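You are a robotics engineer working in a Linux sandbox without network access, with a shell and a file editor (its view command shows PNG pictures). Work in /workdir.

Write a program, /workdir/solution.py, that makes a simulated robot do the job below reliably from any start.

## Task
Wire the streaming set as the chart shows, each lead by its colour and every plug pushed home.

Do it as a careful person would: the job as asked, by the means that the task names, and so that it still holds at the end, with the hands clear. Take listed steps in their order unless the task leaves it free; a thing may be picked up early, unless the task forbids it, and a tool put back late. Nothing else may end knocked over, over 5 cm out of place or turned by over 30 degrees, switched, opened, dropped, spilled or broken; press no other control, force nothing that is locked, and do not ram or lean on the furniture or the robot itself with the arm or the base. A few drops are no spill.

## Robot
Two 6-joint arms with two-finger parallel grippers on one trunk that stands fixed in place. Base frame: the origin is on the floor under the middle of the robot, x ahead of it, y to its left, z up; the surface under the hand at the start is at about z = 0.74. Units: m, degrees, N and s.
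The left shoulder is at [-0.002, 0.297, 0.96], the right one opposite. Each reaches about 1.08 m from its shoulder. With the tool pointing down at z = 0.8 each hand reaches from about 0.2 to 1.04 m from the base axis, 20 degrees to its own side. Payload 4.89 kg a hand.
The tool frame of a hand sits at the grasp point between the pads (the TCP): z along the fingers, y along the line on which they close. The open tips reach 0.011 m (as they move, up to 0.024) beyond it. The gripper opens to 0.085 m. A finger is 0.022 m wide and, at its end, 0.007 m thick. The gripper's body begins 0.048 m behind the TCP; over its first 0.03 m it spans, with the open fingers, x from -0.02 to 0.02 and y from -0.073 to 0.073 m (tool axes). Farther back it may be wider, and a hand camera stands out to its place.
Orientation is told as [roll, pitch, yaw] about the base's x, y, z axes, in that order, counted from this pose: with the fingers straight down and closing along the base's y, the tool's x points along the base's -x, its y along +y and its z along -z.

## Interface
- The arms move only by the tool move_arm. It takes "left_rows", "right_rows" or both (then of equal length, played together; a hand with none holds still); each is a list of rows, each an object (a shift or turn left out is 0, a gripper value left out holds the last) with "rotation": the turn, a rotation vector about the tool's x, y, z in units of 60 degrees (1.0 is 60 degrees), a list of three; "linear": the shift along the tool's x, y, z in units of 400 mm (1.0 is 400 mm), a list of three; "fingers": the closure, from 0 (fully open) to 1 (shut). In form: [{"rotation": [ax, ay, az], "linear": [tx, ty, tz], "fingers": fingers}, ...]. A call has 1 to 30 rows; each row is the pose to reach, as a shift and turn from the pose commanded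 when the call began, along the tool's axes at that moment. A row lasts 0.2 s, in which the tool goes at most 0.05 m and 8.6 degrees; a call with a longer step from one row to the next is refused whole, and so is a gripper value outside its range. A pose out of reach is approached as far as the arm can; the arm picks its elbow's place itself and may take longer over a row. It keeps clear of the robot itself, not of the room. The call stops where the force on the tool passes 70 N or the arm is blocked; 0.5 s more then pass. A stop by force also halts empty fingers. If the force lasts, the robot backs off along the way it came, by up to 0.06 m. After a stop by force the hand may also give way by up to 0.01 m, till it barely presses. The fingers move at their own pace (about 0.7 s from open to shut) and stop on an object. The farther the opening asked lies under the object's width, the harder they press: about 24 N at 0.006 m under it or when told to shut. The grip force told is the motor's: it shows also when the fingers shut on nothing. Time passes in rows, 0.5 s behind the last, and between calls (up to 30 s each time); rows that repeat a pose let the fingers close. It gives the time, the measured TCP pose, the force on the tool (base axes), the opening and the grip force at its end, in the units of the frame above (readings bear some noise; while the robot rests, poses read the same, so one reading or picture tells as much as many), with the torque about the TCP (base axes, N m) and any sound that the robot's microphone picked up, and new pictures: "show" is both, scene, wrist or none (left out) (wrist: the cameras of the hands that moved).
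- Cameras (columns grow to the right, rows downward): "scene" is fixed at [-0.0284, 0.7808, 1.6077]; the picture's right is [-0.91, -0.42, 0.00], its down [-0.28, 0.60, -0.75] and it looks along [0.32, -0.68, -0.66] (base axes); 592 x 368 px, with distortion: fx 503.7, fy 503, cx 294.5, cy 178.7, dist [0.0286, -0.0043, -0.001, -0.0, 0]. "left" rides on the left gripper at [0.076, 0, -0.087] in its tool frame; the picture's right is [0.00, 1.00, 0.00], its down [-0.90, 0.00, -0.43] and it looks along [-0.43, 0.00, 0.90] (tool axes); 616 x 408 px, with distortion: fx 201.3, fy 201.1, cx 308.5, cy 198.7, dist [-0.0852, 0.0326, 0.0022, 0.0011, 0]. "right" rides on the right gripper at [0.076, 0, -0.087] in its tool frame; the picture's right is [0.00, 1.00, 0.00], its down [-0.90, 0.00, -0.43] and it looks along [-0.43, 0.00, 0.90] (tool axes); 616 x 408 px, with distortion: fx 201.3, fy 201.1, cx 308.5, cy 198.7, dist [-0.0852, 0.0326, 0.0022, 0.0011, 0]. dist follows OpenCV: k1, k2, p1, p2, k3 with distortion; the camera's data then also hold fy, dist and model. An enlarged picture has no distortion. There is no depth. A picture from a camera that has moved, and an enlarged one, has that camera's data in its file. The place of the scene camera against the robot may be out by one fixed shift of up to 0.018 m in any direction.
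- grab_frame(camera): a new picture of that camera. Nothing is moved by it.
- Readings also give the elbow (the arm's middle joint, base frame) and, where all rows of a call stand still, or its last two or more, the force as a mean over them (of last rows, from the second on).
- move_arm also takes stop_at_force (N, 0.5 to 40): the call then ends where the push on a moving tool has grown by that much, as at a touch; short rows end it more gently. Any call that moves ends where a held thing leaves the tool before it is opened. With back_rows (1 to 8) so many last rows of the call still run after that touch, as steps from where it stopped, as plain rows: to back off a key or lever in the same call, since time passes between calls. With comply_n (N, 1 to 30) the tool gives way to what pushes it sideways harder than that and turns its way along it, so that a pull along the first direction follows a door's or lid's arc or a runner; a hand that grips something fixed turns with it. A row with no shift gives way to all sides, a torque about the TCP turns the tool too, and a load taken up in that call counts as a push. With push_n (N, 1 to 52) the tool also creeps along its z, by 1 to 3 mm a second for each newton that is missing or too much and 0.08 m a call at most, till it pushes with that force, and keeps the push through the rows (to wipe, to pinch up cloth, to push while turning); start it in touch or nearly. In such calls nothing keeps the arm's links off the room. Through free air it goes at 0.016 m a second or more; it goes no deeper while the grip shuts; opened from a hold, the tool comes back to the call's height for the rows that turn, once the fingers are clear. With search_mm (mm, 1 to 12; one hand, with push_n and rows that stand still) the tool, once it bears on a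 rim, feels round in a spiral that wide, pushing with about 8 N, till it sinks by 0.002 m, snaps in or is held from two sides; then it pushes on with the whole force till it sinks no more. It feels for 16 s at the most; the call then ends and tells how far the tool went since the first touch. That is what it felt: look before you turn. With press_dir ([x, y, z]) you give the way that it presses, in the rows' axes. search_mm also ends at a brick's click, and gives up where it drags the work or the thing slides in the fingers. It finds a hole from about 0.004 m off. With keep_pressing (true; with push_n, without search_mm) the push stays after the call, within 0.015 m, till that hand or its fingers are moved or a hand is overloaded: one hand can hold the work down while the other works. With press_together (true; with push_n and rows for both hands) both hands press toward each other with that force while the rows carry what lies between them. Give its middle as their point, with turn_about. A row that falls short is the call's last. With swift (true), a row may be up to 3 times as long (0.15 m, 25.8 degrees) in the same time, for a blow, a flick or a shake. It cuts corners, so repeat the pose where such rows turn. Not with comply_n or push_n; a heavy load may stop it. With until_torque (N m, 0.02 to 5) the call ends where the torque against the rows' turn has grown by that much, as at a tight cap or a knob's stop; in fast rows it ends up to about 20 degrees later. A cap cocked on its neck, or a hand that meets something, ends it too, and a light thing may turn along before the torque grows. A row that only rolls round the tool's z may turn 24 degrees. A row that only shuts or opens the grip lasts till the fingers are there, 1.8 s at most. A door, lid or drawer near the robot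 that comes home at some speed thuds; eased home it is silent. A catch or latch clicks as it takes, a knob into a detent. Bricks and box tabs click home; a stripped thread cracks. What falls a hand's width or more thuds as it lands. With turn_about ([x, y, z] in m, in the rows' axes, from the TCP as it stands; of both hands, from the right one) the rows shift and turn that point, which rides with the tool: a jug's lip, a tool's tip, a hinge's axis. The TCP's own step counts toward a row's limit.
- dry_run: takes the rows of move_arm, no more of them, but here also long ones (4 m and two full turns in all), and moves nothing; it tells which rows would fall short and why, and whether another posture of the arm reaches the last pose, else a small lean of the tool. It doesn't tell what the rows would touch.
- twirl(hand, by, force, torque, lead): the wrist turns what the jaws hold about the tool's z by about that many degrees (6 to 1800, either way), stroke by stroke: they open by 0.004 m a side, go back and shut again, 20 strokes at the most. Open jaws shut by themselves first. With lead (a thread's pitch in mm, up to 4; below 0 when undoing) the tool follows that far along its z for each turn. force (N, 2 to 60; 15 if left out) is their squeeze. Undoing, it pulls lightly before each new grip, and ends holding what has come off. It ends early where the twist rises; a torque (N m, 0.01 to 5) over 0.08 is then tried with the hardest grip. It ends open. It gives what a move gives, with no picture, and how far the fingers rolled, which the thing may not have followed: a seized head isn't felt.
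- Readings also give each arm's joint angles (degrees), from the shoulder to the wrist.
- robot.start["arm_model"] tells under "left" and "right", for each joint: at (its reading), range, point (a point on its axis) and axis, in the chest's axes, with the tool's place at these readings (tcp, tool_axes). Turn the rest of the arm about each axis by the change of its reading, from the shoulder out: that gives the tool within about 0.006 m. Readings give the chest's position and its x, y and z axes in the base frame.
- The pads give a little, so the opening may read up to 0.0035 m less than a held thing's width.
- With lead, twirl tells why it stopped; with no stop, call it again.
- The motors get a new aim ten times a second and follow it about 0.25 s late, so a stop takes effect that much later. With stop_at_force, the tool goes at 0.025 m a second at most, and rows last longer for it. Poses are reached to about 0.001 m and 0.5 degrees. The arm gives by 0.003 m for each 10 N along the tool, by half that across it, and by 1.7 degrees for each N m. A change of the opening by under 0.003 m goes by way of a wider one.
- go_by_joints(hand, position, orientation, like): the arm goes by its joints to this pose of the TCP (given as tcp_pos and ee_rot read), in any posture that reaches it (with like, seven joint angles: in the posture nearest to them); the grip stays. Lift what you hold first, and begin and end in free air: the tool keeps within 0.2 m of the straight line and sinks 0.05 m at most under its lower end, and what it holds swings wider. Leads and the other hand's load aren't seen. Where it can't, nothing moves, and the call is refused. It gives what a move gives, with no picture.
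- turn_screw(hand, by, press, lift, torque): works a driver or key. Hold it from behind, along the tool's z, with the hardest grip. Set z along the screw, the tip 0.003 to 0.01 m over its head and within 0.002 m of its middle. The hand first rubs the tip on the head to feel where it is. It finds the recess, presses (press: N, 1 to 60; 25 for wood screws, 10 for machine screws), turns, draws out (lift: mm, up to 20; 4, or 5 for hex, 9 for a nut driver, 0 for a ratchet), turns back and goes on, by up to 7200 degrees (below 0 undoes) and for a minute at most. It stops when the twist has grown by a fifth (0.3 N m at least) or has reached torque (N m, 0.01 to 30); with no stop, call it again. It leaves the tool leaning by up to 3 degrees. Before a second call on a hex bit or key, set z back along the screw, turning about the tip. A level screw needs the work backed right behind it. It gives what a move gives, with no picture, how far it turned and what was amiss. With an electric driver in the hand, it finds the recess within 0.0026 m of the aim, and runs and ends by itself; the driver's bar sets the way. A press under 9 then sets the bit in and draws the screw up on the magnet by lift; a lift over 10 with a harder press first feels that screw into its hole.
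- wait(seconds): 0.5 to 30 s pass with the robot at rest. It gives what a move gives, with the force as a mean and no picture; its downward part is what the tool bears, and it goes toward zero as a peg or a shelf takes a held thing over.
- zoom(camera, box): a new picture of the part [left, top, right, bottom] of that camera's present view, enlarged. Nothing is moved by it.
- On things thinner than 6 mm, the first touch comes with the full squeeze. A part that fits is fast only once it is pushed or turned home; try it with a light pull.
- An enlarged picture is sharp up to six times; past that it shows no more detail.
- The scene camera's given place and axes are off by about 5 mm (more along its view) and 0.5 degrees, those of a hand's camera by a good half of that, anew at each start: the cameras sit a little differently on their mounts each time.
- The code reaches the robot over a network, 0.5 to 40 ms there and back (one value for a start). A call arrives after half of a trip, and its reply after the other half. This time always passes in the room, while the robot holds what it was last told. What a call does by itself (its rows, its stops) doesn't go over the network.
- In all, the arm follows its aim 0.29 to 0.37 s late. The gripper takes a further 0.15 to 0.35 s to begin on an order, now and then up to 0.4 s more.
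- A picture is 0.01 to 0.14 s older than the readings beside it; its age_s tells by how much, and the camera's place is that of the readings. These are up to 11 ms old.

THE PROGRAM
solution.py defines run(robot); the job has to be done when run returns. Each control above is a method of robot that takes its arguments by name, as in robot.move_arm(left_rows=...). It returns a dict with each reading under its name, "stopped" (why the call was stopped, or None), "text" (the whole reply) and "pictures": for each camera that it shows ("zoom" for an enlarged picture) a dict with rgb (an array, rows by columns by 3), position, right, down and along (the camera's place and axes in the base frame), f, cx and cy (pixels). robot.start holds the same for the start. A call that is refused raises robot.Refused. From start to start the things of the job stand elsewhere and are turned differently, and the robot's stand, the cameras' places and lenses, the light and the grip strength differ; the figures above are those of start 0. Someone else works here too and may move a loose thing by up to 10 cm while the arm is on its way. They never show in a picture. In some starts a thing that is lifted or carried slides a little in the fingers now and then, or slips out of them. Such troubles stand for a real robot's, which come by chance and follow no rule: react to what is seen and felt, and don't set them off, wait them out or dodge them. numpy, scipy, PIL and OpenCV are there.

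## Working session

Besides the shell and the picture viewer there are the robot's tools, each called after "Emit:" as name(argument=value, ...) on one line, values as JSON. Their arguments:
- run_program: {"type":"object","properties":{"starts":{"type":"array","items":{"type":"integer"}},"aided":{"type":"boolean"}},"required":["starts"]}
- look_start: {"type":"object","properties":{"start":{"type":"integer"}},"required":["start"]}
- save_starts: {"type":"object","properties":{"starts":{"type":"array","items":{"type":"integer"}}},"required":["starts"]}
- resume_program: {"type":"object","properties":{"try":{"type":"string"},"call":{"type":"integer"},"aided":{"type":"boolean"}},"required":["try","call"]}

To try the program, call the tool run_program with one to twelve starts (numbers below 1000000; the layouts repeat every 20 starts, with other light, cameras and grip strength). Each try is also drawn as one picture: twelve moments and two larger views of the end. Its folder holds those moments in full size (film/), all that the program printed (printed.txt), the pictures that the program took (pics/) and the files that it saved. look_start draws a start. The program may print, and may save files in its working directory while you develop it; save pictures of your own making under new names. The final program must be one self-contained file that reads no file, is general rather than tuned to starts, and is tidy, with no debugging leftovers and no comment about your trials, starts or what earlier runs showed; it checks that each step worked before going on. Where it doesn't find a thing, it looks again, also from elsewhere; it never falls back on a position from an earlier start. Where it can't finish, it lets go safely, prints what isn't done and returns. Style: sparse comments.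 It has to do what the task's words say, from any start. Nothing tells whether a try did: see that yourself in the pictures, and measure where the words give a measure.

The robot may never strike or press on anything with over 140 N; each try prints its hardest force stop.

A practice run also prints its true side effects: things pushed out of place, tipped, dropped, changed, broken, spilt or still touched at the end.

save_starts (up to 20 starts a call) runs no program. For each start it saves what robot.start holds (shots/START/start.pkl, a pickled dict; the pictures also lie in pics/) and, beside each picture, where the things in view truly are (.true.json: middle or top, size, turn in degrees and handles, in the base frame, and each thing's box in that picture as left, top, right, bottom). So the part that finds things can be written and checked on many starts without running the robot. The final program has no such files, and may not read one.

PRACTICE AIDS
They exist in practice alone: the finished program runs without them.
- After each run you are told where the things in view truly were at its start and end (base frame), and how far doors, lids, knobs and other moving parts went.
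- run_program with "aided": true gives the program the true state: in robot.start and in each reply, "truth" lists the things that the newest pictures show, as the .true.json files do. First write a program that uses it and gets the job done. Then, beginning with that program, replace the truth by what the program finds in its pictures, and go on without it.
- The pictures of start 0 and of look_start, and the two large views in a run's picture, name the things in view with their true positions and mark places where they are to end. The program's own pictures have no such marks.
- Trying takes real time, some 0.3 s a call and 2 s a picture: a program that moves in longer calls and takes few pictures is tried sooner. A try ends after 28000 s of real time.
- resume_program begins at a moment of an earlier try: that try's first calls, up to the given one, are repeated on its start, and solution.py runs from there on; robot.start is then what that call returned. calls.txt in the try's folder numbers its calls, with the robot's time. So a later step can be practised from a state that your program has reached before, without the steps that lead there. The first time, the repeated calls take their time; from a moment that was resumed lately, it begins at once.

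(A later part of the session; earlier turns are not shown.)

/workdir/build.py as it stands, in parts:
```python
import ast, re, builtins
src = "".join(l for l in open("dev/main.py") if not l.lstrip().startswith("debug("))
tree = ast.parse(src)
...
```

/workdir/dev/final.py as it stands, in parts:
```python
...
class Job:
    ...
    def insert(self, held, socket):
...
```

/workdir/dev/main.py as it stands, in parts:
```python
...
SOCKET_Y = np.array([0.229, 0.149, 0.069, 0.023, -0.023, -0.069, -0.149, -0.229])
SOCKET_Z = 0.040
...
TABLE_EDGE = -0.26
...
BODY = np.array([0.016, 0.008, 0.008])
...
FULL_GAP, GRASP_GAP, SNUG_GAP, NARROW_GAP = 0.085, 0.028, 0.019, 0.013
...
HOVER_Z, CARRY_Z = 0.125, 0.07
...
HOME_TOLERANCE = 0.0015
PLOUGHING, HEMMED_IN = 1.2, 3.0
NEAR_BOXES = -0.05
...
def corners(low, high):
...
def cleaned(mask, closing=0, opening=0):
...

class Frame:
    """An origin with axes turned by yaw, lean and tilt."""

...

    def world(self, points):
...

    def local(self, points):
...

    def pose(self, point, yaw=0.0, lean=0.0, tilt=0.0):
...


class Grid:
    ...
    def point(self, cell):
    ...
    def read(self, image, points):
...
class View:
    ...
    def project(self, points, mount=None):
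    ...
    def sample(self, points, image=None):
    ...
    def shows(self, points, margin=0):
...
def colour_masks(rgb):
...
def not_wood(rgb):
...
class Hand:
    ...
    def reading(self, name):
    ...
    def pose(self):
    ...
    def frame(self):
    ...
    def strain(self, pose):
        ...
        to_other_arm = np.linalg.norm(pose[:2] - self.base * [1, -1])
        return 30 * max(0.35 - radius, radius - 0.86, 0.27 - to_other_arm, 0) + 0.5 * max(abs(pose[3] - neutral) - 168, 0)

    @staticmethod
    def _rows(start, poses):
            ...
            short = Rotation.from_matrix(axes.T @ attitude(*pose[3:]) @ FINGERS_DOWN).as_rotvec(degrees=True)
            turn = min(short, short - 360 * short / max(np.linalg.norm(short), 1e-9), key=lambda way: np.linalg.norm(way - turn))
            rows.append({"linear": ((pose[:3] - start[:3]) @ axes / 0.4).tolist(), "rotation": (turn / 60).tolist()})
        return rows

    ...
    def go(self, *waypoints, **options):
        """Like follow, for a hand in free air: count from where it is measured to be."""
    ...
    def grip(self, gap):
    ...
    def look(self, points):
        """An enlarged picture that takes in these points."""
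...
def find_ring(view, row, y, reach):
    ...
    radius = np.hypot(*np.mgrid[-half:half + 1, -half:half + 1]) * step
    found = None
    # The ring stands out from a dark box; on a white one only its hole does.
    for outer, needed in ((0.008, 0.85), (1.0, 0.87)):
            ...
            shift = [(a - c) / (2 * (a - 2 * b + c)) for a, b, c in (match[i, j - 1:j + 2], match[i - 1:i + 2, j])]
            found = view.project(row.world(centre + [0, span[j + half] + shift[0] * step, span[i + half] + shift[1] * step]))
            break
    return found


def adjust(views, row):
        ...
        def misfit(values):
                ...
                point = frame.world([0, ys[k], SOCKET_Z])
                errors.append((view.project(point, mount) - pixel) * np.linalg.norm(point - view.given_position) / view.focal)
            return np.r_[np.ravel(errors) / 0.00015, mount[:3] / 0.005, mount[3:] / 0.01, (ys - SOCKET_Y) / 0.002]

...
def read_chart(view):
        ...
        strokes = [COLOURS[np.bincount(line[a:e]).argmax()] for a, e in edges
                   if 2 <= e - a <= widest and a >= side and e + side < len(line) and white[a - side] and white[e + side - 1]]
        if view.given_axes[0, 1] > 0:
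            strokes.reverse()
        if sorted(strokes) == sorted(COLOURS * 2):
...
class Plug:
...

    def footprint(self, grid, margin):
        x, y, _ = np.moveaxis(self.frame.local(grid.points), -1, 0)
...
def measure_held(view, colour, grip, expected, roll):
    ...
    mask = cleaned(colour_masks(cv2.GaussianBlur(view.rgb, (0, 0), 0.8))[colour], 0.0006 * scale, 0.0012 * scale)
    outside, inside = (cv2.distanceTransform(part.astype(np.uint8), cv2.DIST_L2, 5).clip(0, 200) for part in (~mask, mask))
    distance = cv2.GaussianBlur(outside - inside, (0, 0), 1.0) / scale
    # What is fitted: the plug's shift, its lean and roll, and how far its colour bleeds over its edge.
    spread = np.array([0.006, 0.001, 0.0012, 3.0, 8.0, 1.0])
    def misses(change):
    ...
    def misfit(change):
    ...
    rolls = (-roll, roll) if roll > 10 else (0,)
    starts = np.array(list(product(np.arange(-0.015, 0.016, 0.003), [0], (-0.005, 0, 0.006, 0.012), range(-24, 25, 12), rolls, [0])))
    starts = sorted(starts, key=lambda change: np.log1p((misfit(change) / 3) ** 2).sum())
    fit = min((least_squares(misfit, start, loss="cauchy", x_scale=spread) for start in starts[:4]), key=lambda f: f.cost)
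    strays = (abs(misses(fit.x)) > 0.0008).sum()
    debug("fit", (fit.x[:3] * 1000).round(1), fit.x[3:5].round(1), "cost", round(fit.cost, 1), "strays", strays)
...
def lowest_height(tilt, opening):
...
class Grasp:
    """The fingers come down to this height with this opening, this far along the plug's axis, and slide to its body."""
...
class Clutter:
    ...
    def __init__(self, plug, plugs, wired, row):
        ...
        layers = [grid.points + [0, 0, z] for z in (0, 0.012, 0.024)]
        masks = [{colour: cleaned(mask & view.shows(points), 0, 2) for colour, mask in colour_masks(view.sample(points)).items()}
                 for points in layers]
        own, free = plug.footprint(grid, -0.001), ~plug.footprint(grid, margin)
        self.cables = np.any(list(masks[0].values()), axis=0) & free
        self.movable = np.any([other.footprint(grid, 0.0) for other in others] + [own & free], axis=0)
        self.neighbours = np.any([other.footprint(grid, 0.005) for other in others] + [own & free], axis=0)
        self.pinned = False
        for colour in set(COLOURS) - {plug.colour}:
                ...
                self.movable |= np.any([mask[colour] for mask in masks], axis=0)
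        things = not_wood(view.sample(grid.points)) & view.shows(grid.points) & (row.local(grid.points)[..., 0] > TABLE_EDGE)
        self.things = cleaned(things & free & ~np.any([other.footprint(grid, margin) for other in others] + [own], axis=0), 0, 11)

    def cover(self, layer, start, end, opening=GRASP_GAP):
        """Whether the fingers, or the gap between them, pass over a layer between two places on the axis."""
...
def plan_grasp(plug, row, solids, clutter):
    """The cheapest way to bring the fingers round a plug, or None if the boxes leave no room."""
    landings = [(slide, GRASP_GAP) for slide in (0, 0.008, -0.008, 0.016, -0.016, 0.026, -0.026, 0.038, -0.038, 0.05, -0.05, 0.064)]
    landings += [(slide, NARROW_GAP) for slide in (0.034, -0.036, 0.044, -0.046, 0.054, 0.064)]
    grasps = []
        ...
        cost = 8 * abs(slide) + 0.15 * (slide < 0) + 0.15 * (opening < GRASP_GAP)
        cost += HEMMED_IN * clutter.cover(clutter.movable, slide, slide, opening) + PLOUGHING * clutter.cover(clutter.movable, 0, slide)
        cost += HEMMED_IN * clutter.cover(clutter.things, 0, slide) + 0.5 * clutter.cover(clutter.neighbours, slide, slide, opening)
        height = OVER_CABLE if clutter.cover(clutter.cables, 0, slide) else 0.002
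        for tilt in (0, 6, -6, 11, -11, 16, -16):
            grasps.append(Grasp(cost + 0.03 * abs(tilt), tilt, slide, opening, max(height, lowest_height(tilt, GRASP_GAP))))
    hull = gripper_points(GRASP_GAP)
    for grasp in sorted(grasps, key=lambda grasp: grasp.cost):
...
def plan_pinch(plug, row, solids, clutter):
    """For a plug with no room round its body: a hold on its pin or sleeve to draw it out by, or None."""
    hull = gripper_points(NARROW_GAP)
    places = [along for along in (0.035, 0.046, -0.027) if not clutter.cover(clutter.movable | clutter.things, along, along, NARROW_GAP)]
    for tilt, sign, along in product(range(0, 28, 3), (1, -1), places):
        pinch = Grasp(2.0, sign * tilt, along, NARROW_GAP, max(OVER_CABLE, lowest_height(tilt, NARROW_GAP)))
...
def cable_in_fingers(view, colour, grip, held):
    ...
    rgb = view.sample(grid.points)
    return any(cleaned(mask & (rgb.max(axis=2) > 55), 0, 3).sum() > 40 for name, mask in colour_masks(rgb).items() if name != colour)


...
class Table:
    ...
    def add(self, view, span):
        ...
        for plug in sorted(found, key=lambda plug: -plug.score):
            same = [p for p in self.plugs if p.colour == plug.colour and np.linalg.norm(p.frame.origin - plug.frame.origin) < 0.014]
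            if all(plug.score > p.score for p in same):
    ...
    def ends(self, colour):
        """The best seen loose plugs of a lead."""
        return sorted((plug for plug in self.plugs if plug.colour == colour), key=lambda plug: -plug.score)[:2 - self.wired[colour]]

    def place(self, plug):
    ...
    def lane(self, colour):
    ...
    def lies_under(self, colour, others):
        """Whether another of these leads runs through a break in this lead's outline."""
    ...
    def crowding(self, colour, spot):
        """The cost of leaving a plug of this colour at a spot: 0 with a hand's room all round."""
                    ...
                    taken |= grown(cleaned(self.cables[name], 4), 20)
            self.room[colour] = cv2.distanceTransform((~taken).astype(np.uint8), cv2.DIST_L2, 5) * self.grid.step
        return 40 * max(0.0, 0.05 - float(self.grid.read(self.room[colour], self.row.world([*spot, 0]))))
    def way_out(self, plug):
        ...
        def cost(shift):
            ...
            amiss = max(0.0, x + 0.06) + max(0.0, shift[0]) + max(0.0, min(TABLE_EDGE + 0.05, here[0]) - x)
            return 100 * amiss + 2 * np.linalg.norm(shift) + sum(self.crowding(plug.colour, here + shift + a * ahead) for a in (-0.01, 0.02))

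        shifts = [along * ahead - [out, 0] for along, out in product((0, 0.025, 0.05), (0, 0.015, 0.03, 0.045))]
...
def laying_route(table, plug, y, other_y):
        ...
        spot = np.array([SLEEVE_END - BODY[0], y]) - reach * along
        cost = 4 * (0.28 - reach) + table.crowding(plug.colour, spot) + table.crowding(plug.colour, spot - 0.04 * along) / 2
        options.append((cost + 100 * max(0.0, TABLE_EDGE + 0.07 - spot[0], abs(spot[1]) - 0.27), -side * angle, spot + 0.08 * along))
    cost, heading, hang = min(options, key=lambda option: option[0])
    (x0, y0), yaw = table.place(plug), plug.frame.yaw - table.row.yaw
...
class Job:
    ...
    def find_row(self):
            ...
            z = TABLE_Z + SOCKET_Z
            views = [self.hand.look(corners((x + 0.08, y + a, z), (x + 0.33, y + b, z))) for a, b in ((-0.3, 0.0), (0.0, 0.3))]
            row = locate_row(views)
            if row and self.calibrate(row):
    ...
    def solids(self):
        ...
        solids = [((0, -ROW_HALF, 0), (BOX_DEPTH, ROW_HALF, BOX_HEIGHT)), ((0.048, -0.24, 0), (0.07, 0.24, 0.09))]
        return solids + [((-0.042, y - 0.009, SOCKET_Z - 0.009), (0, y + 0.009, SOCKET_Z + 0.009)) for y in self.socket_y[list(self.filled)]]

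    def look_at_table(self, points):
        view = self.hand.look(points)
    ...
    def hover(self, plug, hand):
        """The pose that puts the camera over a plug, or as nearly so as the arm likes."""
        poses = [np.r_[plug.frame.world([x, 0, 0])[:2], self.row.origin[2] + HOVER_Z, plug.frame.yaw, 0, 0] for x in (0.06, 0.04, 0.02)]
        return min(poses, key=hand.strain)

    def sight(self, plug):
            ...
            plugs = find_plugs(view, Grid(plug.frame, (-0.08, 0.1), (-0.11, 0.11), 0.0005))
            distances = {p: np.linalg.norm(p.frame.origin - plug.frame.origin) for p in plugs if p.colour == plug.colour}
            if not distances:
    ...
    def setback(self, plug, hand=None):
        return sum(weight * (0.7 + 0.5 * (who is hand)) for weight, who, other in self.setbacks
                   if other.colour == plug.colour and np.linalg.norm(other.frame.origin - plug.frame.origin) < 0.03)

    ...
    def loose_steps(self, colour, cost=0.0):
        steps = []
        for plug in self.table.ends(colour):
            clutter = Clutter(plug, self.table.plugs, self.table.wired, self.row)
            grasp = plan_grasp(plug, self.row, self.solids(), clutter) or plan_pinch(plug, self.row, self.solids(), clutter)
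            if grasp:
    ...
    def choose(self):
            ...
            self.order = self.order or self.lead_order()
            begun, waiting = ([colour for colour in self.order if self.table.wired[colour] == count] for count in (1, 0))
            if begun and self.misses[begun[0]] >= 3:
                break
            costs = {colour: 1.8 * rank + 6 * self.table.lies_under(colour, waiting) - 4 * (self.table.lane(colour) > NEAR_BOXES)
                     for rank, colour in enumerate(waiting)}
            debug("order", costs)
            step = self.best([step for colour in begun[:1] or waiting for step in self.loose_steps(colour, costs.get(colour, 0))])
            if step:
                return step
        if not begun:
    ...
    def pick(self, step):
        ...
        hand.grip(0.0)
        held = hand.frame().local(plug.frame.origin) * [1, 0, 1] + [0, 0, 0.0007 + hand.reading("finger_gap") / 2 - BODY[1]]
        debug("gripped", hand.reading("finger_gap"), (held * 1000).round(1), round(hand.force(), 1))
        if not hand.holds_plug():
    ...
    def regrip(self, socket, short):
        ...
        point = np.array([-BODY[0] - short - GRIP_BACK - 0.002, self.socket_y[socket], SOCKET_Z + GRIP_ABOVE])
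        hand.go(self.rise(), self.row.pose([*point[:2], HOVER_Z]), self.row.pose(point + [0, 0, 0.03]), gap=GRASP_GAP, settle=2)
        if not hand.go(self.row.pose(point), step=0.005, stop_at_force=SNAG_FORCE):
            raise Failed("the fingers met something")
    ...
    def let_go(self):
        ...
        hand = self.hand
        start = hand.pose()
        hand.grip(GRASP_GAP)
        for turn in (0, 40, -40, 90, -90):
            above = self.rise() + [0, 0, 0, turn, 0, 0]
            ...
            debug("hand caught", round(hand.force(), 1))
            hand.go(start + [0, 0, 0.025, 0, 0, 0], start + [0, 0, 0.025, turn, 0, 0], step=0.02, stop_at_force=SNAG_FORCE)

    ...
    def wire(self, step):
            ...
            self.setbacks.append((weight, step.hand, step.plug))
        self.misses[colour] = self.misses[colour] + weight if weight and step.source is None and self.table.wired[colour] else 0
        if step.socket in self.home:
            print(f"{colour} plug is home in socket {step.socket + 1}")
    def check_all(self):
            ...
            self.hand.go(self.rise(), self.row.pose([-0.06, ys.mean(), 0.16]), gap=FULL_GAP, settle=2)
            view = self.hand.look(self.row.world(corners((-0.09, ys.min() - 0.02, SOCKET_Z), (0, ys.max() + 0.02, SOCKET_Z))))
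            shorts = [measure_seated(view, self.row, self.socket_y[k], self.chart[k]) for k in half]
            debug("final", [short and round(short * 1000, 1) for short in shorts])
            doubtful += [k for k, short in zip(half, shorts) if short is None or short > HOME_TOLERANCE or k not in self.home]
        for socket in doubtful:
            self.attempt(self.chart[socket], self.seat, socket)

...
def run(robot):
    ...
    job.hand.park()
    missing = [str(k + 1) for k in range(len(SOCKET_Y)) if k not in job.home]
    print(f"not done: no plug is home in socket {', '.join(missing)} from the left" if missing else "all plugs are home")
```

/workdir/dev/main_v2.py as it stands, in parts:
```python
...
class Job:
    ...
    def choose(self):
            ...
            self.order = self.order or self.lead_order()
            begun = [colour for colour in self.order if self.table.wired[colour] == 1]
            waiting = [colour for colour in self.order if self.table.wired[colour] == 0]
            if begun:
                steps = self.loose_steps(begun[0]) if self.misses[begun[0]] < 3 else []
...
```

```bash
cd /workdir && cp dev/main.py dev/main_v5.py && python3 - <<'E'
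s=open('dev/main.py').read()
def rep(a,b):
    global s
    assert s.count(a)==1,(s.count(a),a)
    s=s.replace(a,b)
rep('''        return 30 * max(0.35 - radius, radius - 0.86, 0.27 - to_other_arm, 0) + 0.5 * max(abs(pose[3] - neutral) - 168, 0)
''','''        stretch = max(0.35 - radius, radius - 0.86, 0.27 - to_other_arm, 0)
        return 30 * stretch + 0.5 * max(abs(pose[3] - neutral) - 168, 0)
''')
rep('''            turn = min(short, short - 360 * short / max(np.linalg.norm(short), 1e-9), key=lambda way: np.linalg.norm(way - turn))
''','''            long = short - 360 * short / max(np.linalg.norm(short), 1e-9)
            turn = min(short, long, key=lambda way: np.linalg.norm(way - turn))
''')
rep('''    found = None
    # The ring stands out''','''    # The ring stands out''')
rep('''            found = view.project(row.world(centre + [0, span[j + half] + shift[0] * step, span[i + half] + shift[1] * step]))
            break
    return found
''','''            offset = [0, span[j + half] + shift[0] * step, span[i + half] + shift[1] * step]
            return view.project(row.world(centre + offset))
    return None
''')
rep('''                errors.append((view.project(point, mount) - pixel) * np.linalg.norm(point - view.given_position) / view.focal)
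''','''                distance = np.linalg.norm(point - view.given_position)
                errors.append((view.project(point, mount) - pixel) * distance / view.focal)
''')
rep('''                   if 2 <= e - a <= widest and a >= side and e + side < len(line) and white[a - side] and white[e + side - 1]]
''','''                   if 2 <= e - a <= widest and a >= side and e + side < len(line)
                   and white[a - side] and white[e + side - 1]]
''')
rep('''    outside, inside = (cv2.distanceTransform(part.astype(np.uint8), cv2.DIST_L2, 5).clip(0, 200) for part in (~mask, mask))
    distance = cv2.GaussianBlur(outside - inside, (0, 0), 1.0) / scale
''','''    distance = cv2.GaussianBlur(depth_in(~mask).clip(0, 200) - depth_in(mask).clip(0, 200), (0, 0), 1.0) / scale
''')
rep('''cv2.distanceTransform((~taken).astype(np.uint8), cv2.DIST_L2, 5) * self.grid.step''','''depth_in(~taken) * self.grid.step''')
rep('''class Frame:
''','''def depth_in(mask):
    return cv2.distanceTransform(mask.astype(np.uint8), cv2.DIST_L2, 5)


class Frame:
''')
rep('''    starts = np.array(list(product(np.arange(-0.015, 0.016, 0.003), [0], (-0.005, 0, 0.006, 0.012), range(-24, 25, 12), rolls, [0])))
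    starts = sorted(starts, key=lambda change: np.log1p((misfit(change) / 3) ** 2).sum())
    fit = min((least_squares(misfit, start, loss="cauchy", x_scale=spread) for start in starts[:4]), key=lambda f: f.cost)
''','''    guesses = product(np.arange(-0.015, 0.016, 0.003), [0], (-0.005, 0, 0.006, 0.012), range(-24, 25, 12), rolls, [0])
    guesses = sorted(map(np.array, guesses), key=lambda change: np.log1p((misfit(change) / 3) ** 2).sum())
    fits = [least_squares(misfit, guess, loss="cauchy", x_scale=spread) for guess in guesses[:4]]
    fit = min(fits, key=lambda fit: fit.cost)
''')
rep('''        masks = [{colour: cleaned(mask & view.shows(points), 0, 2) for colour, mask in colour_masks(view.sample(points)).items()}
                 for points in layers]
''','''        masks = [{colour: cleaned(mask & view.shows(points), 0, 2)
                  for colour, mask in colour_masks(view.sample(points)).items()} for points in layers]

        def covered(margin):
            return np.any([other.footprint(grid, margin) for other in others] + [np.zeros(grid.x.shape, bool)], axis=0)

''')
rep('''        self.movable = np.any([other.footprint(grid, 0.0) for other in others] + [own & free], axis=0)
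        self.neighbours = np.any([other.footprint(grid, 0.005) for other in others] + [own & free], axis=0)
''','''        self.movable, self.neighbours = covered(0.0), covered(0.005)
''')
rep('''        things = not_wood(view.sample(grid.points)) & view.shows(grid.points) & (row.local(grid.points)[..., 0] > TABLE_EDGE)
        self.things = cleaned(things & free & ~np.any([other.footprint(grid, margin) for other in others] + [own], axis=0), 0, 11)
''','''        on_table = view.shows(grid.points) & (row.local(grid.points)[..., 0] > TABLE_EDGE)
        self.things = cleaned(not_wood(view.sample(grid.points)) & on_table & free & ~covered(margin), 0, 11)
''')
rep('''    landings = [(slide, GRASP_GAP) for slide in (0, 0.008, -0.008, 0.016, -0.016, 0.026, -0.026, 0.038, -0.038, 0.05, -0.05, 0.064)]
''','''    slides = (0, 0.008, -0.008, 0.016, -0.016, 0.026, -0.026, 0.038, -0.038, 0.05, -0.05, 0.064)
    landings = [(slide, GRASP_GAP) for slide in slides]
''')
rep('''        cost += HEMMED_IN * clutter.cover(clutter.movable, slide, slide, opening) + PLOUGHING * clutter.cover(clutter.movable, 0, slide)
        cost += HEMMED_IN * clutter.cover(clutter.things, 0, slide) + 0.5 * clutter.cover(clutter.neighbours, slide, slide, opening)
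''','''        cost += HEMMED_IN * clutter.cover(clutter.movable, slide, slide, opening)
        cost += PLOUGHING * clutter.cover(clutter.movable, 0, slide)
        cost += HEMMED_IN * clutter.cover(clutter.things, 0, slide)
        cost += 0.5 * clutter.cover(clutter.neighbours, slide, slide, opening)
''')
rep('''            grasps.append(Grasp(cost + 0.03 * abs(tilt), tilt, slide, opening, max(height, lowest_height(tilt, GRASP_GAP))))
''','''            lowest = max(height, lowest_height(tilt, GRASP_GAP))
            grasps.append(Grasp(cost + 0.03 * abs(tilt), tilt, slide, opening, lowest))
''')
rep('''    places = [along for along in (0.035, 0.046, -0.027) if not clutter.cover(clutter.movable | clutter.things, along, along, NARROW_GAP)]
''','''    taken = clutter.movable | clutter.things
    places = [along for along in (0.035, 0.046, -0.027) if not clutter.cover(taken, along, along, NARROW_GAP)]
''')
rep('''    return any(cleaned(mask & (rgb.max(axis=2) > 55), 0, 3).sum() > 40 for name, mask in colour_masks(rgb).items() if name != colour)
''','''    lit = rgb.max(axis=2) > 55
    return any(cleaned(mask & lit, 0, 3).sum() > 40 for name, mask in colour_masks(rgb).items() if name != colour)
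''')
rep('''    def footprint(self, grid, margin):''','''    def distance(self, other):
        return np.linalg.norm(self.frame.origin - other.frame.origin)

    def footprint(self, grid, margin):''')
rep('''p.colour == plug.colour and np.linalg.norm(p.frame.origin - plug.frame.origin) < 0.014]''','''p.colour == plug.colour and p.distance(plug) < 0.014]''')
rep('''{p: np.linalg.norm(p.frame.origin - plug.frame.origin) for p in plugs''','''{p: p.distance(plug) for p in plugs''')
rep('''other.colour == plug.colour and np.linalg.norm(other.frame.origin - plug.frame.origin) < 0.03)''','''other.colour == plug.colour and other.distance(plug) < 0.03)''')
rep('''        return sorted((plug for plug in self.plugs if plug.colour == colour), key=lambda plug: -plug.score)[:2 - self.wired[colour]]
''','''        plugs = [plug for plug in self.plugs if plug.colour == colour]
        return sorted(plugs, key=lambda plug: -plug.score)[:2 - self.wired[colour]]
''')
rep('''            return 100 * amiss + 2 * np.linalg.norm(shift) + sum(self.crowding(plug.colour, here + shift + a * ahead) for a in (-0.01, 0.02))
''','''            crowding = sum(self.crowding(plug.colour, here + shift + along * ahead) for along in (-0.01, 0.02))
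            return 100 * amiss + 2 * np.linalg.norm(shift) + crowding
''')
rep('''        cost = 4 * (0.28 - reach) + table.crowding(plug.colour, spot) + table.crowding(plug.colour, spot - 0.04 * along) / 2
        options.append((cost + 100 * max(0.0, TABLE_EDGE + 0.07 - spot[0], abs(spot[1]) - 0.27), -side * angle, spot + 0.08 * along))
''','''        crowding = table.crowding(plug.colour, spot) + table.crowding(plug.colour, spot - 0.04 * along) / 2
        amiss = max(0.0, TABLE_EDGE + 0.07 - spot[0], abs(spot[1]) - 0.27)
        options.append((4 * (0.28 - reach) + crowding + 100 * amiss, -side * angle, spot + 0.08 * along))
''')
rep('''            views = [self.hand.look(corners((x + 0.08, y + a, z), (x + 0.33, y + b, z))) for a, b in ((-0.3, 0.0), (0.0, 0.3))]
''','''            views = [self.hand.look(corners((x + 0.08, a, z), (x + 0.33, a + 0.3, z))) for a in (y - 0.3, y)]
''')
rep('''        return solids + [((-0.042, y - 0.009, SOCKET_Z - 0.009), (0, y + 0.009, SOCKET_Z + 0.009)) for y in self.socket_y[list(self.filled)]]
''','''        return solids + [((-0.042, y - 0.009, SOCKET_Z - 0.009), (0, y + 0.009, SOCKET_Z + 0.009))
                         for y in self.socket_y[list(self.filled)]]
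''')
rep('''        poses = [np.r_[plug.frame.world([x, 0, 0])[:2], self.row.origin[2] + HOVER_Z, plug.frame.yaw, 0, 0] for x in (0.06, 0.04, 0.02)]
''','''        z = self.row.origin[2] + HOVER_Z
        poses = [np.r_[plug.frame.world([x, 0, 0])[:2], z, plug.frame.yaw, 0, 0] for x in (0.06, 0.04, 0.02)]
''')
rep('''        steps = []
        for plug in self.table.ends(colour):''','''        steps, solids = [], self.solids()
        for plug in self.table.ends(colour):''')
rep('''plan_grasp(plug, self.row, self.solids(), clutter) or plan_pinch(plug, self.row, self.solids(), clutter)''','''plan_grasp(plug, self.row, solids, clutter) or plan_pinch(plug, self.row, solids, clutter)''')
rep('''            begun, waiting = ([colour for colour in self.order if self.table.wired[colour] == count] for count in (1, 0))
''','''            begun = [colour for colour in self.order if self.table.wired[colour] == 1]
            waiting = [colour for colour in self.order if self.table.wired[colour] == 0]
''')
rep('''            costs = {colour: 1.8 * rank + 6 * self.table.lies_under(colour, waiting) - 4 * (self.table.lane(colour) > NEAR_BOXES)
                     for rank, colour in enumerate(waiting)}
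''','''            costs = {colour: 1.8 * rank + 6 * self.table.lies_under(colour, waiting)
                     - 4 * (self.table.lane(colour) > NEAR_BOXES) for rank, colour in enumerate(waiting)}
''')
rep('''            step = self.best([step for colour in begun[:1] or waiting for step in self.loose_steps(colour, costs.get(colour, 0))])
''','''            step = self.best([step for colour in begun[:1] or waiting
                              for step in self.loose_steps(colour, costs.get(colour, 0))])
''')
rep('''        held = hand.frame().local(plug.frame.origin) * [1, 0, 1] + [0, 0, 0.0007 + hand.reading("finger_gap") / 2 - BODY[1]]
''','''        raised = 0.0007 + hand.reading("finger_gap") / 2 - BODY[1]
        held = hand.frame().local(plug.frame.origin) * [1, 0, 1] + [0, 0, raised]
''')
rep('''        hand.go(self.rise(), self.row.pose([*point[:2], HOVER_Z]), self.row.pose(point + [0, 0, 0.03]), gap=GRASP_GAP, settle=2)
''','''        high, low = self.row.pose([*point[:2], HOVER_Z]), self.row.pose(point + [0, 0, 0.03])
        hand.go(self.rise(), high, low, gap=GRASP_GAP, settle=2)
''')
rep('''        start = hand.pose()
        hand.grip(GRASP_GAP)
''','''        low = hand.pose() + [0, 0, 0.025, 0, 0, 0]
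        hand.grip(GRASP_GAP)
''')
rep('''hand.go(start + [0, 0, 0.025, 0, 0, 0], start + [0, 0, 0.025, turn, 0, 0], step=0.02''','''hand.go(low, low + [0, 0, 0, turn, 0, 0], step=0.02''')
rep('''        self.misses[colour] = self.misses[colour] + weight if weight and step.source is None and self.table.wired[colour] else 0
''','''        stuck = weight and step.source is None and self.table.wired[colour]
        self.misses[colour] = self.misses[colour] + weight if stuck else 0
''')
rep('''            view = self.hand.look(self.row.world(corners((-0.09, ys.min() - 0.02, SOCKET_Z), (0, ys.max() + 0.02, SOCKET_Z))))
''','''            area = corners((-0.09, ys.min() - 0.02, SOCKET_Z), (0, ys.max() + 0.02, SOCKET_Z))
            view = self.hand.look(self.row.world(area))
''')
rep('''            doubtful += [k for k, short in zip(half, shorts) if short is None or short > HOME_TOLERANCE or k not in self.home]
''','''            doubtful += [k for k, short in zip(half, shorts)
                         if short is None or short > HOME_TOLERANCE or k not in self.home]
''')
rep('''    missing = [str(k + 1) for k in range(len(SOCKET_Y)) if k not in job.home]
    print(f"not done: no plug is home in socket {', '.join(missing)} from the left" if missing else "all plugs are home")
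''','''    missing = ", ".join(str(k + 1) for k in range(len(SOCKET_Y)) if k not in job.home)
    print(f"not done: no plug is home in socket {missing} from the left" if missing else "all plugs are home")
''')
open('dev/main.py','w').write(s)
E
python3 build.py; sed -n 1,30p dev/tcross.py; ls runs/020_start9 runs/020_start9/pics | head -20
```

```text
named once: []
1301 lines; longest 120 ; over 120: 0
import sys;sys.path.insert(0,'dev')
from held2 import *
from collections import Counter
for d in sys.argv[1:]:
    R=Replay(d);dbg=open(d+'/debug.txt').read()
    head=dbg[:dbg.index('next:')]
    calls=[int(x)-1 for x in re.findall(r'\[zoom \d+ call (\d+)',head)][-2:]
    side=R.log[calls[0]][1]['camera']
    m=re.search(r'calibrated %s \d+ ([\d.]+) \[(.*?)\] \[(.*?)\] ([-\d.]+) \[(.*?)\]'%side,dbg)
    h=M.Hand(R,side);h.mount=np.array(m[2].split(),float);row=M.Frame(np.array(m[3].split(),float),float(m[4]))
    T=M.Table(row,Counter(),[h.base])
    for c,span in zip(calls,((-0.46,0.04),(-0.04,0.46))):
        p=dict(R.log[c][2]['pictures']['zoom']);p['rgb']=cv2.imread(R.files[c])[:,:,::-1].copy()
        v=M.View(p,h);v.hide(row.world(M.corners((0,-0.263,0),(0.09,0.263,0.076))));T.add(v,span)
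    print(d,[(c,o) for c in M.COLOURS for o in M.COLOURS if T.lies_under(c,[o])],[ (cv2.connectedComponentsWithStats(T.cables[c].astype(np.uint8))[2][1:,4]>40).sum().item() for c in M.COLOURS])
    im=np.zeros(T.things.shape+(3,),np.uint8)
    for c,k in zip(M.COLOURS,((0,0,255),(0,255,0),(255,80,0),(0,255,255))): im[T.cables[c]]=k
    IM=globals().setdefault('IM',[]);IM.append(im[80:350,130:880])
cv2.imwrite('v/a.png',np.vstack([np.hstack(IM[i:i+2]) for i in range(0,len(IM),2)]))
runs/020_start9:
calls.txt
debug.txt
film
film.png
log.pkl
pics
printed.txt
solution.py

runs/020_start9/pics:
000_left.json
000_left.png
000_right.json
000_right.png
000_scene.json
000_scene.png
005_zoom.json
005_zoom.png
006_zoom.json
```

```bash
cd /workdir && cat > dev/same.py <<'E'
import sys,builtins,numpy as np
sys.path.insert(0,'dev')
from replay import *
from collections import Counter
def flat(x):
    if isinstance(x,dict): return [v for k in sorted(x) for v in flat(x[k])]
    if isinstance(x,(list,tuple)): return [v for e in x for v in flat(e)]
    return [] if isinstance(x,str) else [float(x)]
class Check(Replay):
    worst=0
    def __getattr__(s,name):
        f=Replay.__getattr__(s,name)
        def call(**kw):
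            r=f(**kw);a,b=flat(kw),flat(s.log[s.i-1][1])
            if len(a)!=len(b): raise Diverged(f'{s.i} {name} length')
            s.worst=max(s.worst,np.abs(np.array(a)-b).max(initial=0));return r
        return call
for d in sys.argv[1:]:
    ns={'debug':lambda *a:None,'print':lambda *a:None,'__name__':'__main__'}
    exec(open('dev/final.py').read()+open('dev/faults2.py').read(),ns)
    R=Check(d)
    try: ns['run'](R)
    except Diverged as e: print('diverged',e)
    print(d,R.i,len(R.log),R.worst)
E
python3 dev/same.py runs/020_start9 runs/020_start3 runs/020_start15 && cp dev/final.py solution.py && sed -n 1,12p solution.py && tail -22 solution.py
```

```text
runs/020_start9 277 277 0
runs/020_start3 266 266 0
runs/020_start15 263 263 0
"""Wire the streaming set: read the chart, then push each plug home in its socket.

Lengths are in metres and angles in degrees. A hand's pose is (x, y, z, yaw, lean, tilt):
a held plug points along the yaw, lean swings the fingers toward its pin and tilt rolls
the hand about it.
"""
from collections import Counter
from dataclasses import dataclass
from itertools import product

import cv2
import numpy as np
        for _ in range(32):
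            if len(self.filled) == len(self.chart):
                self.check_all()
                if len(self.filled) == len(self.chart):
                    return
            step = self.choose()
            if step is None:
                raise Failed("no loose plug was found within reach")
            self.wire(step)


def run(robot):
    job = Job(robot)
    try:
        job.run()
    except job.troubles as reason:
        print("stopped:", reason)
        job.set_down()
        job.let_go()
    job.hand.park()
    missing = ", ".join(str(k + 1) for k in range(len(SOCKET_Y)) if k not in job.home)
    print(f"not done: no plug is home in socket {missing} from the left" if missing else "all plugs are home")
```

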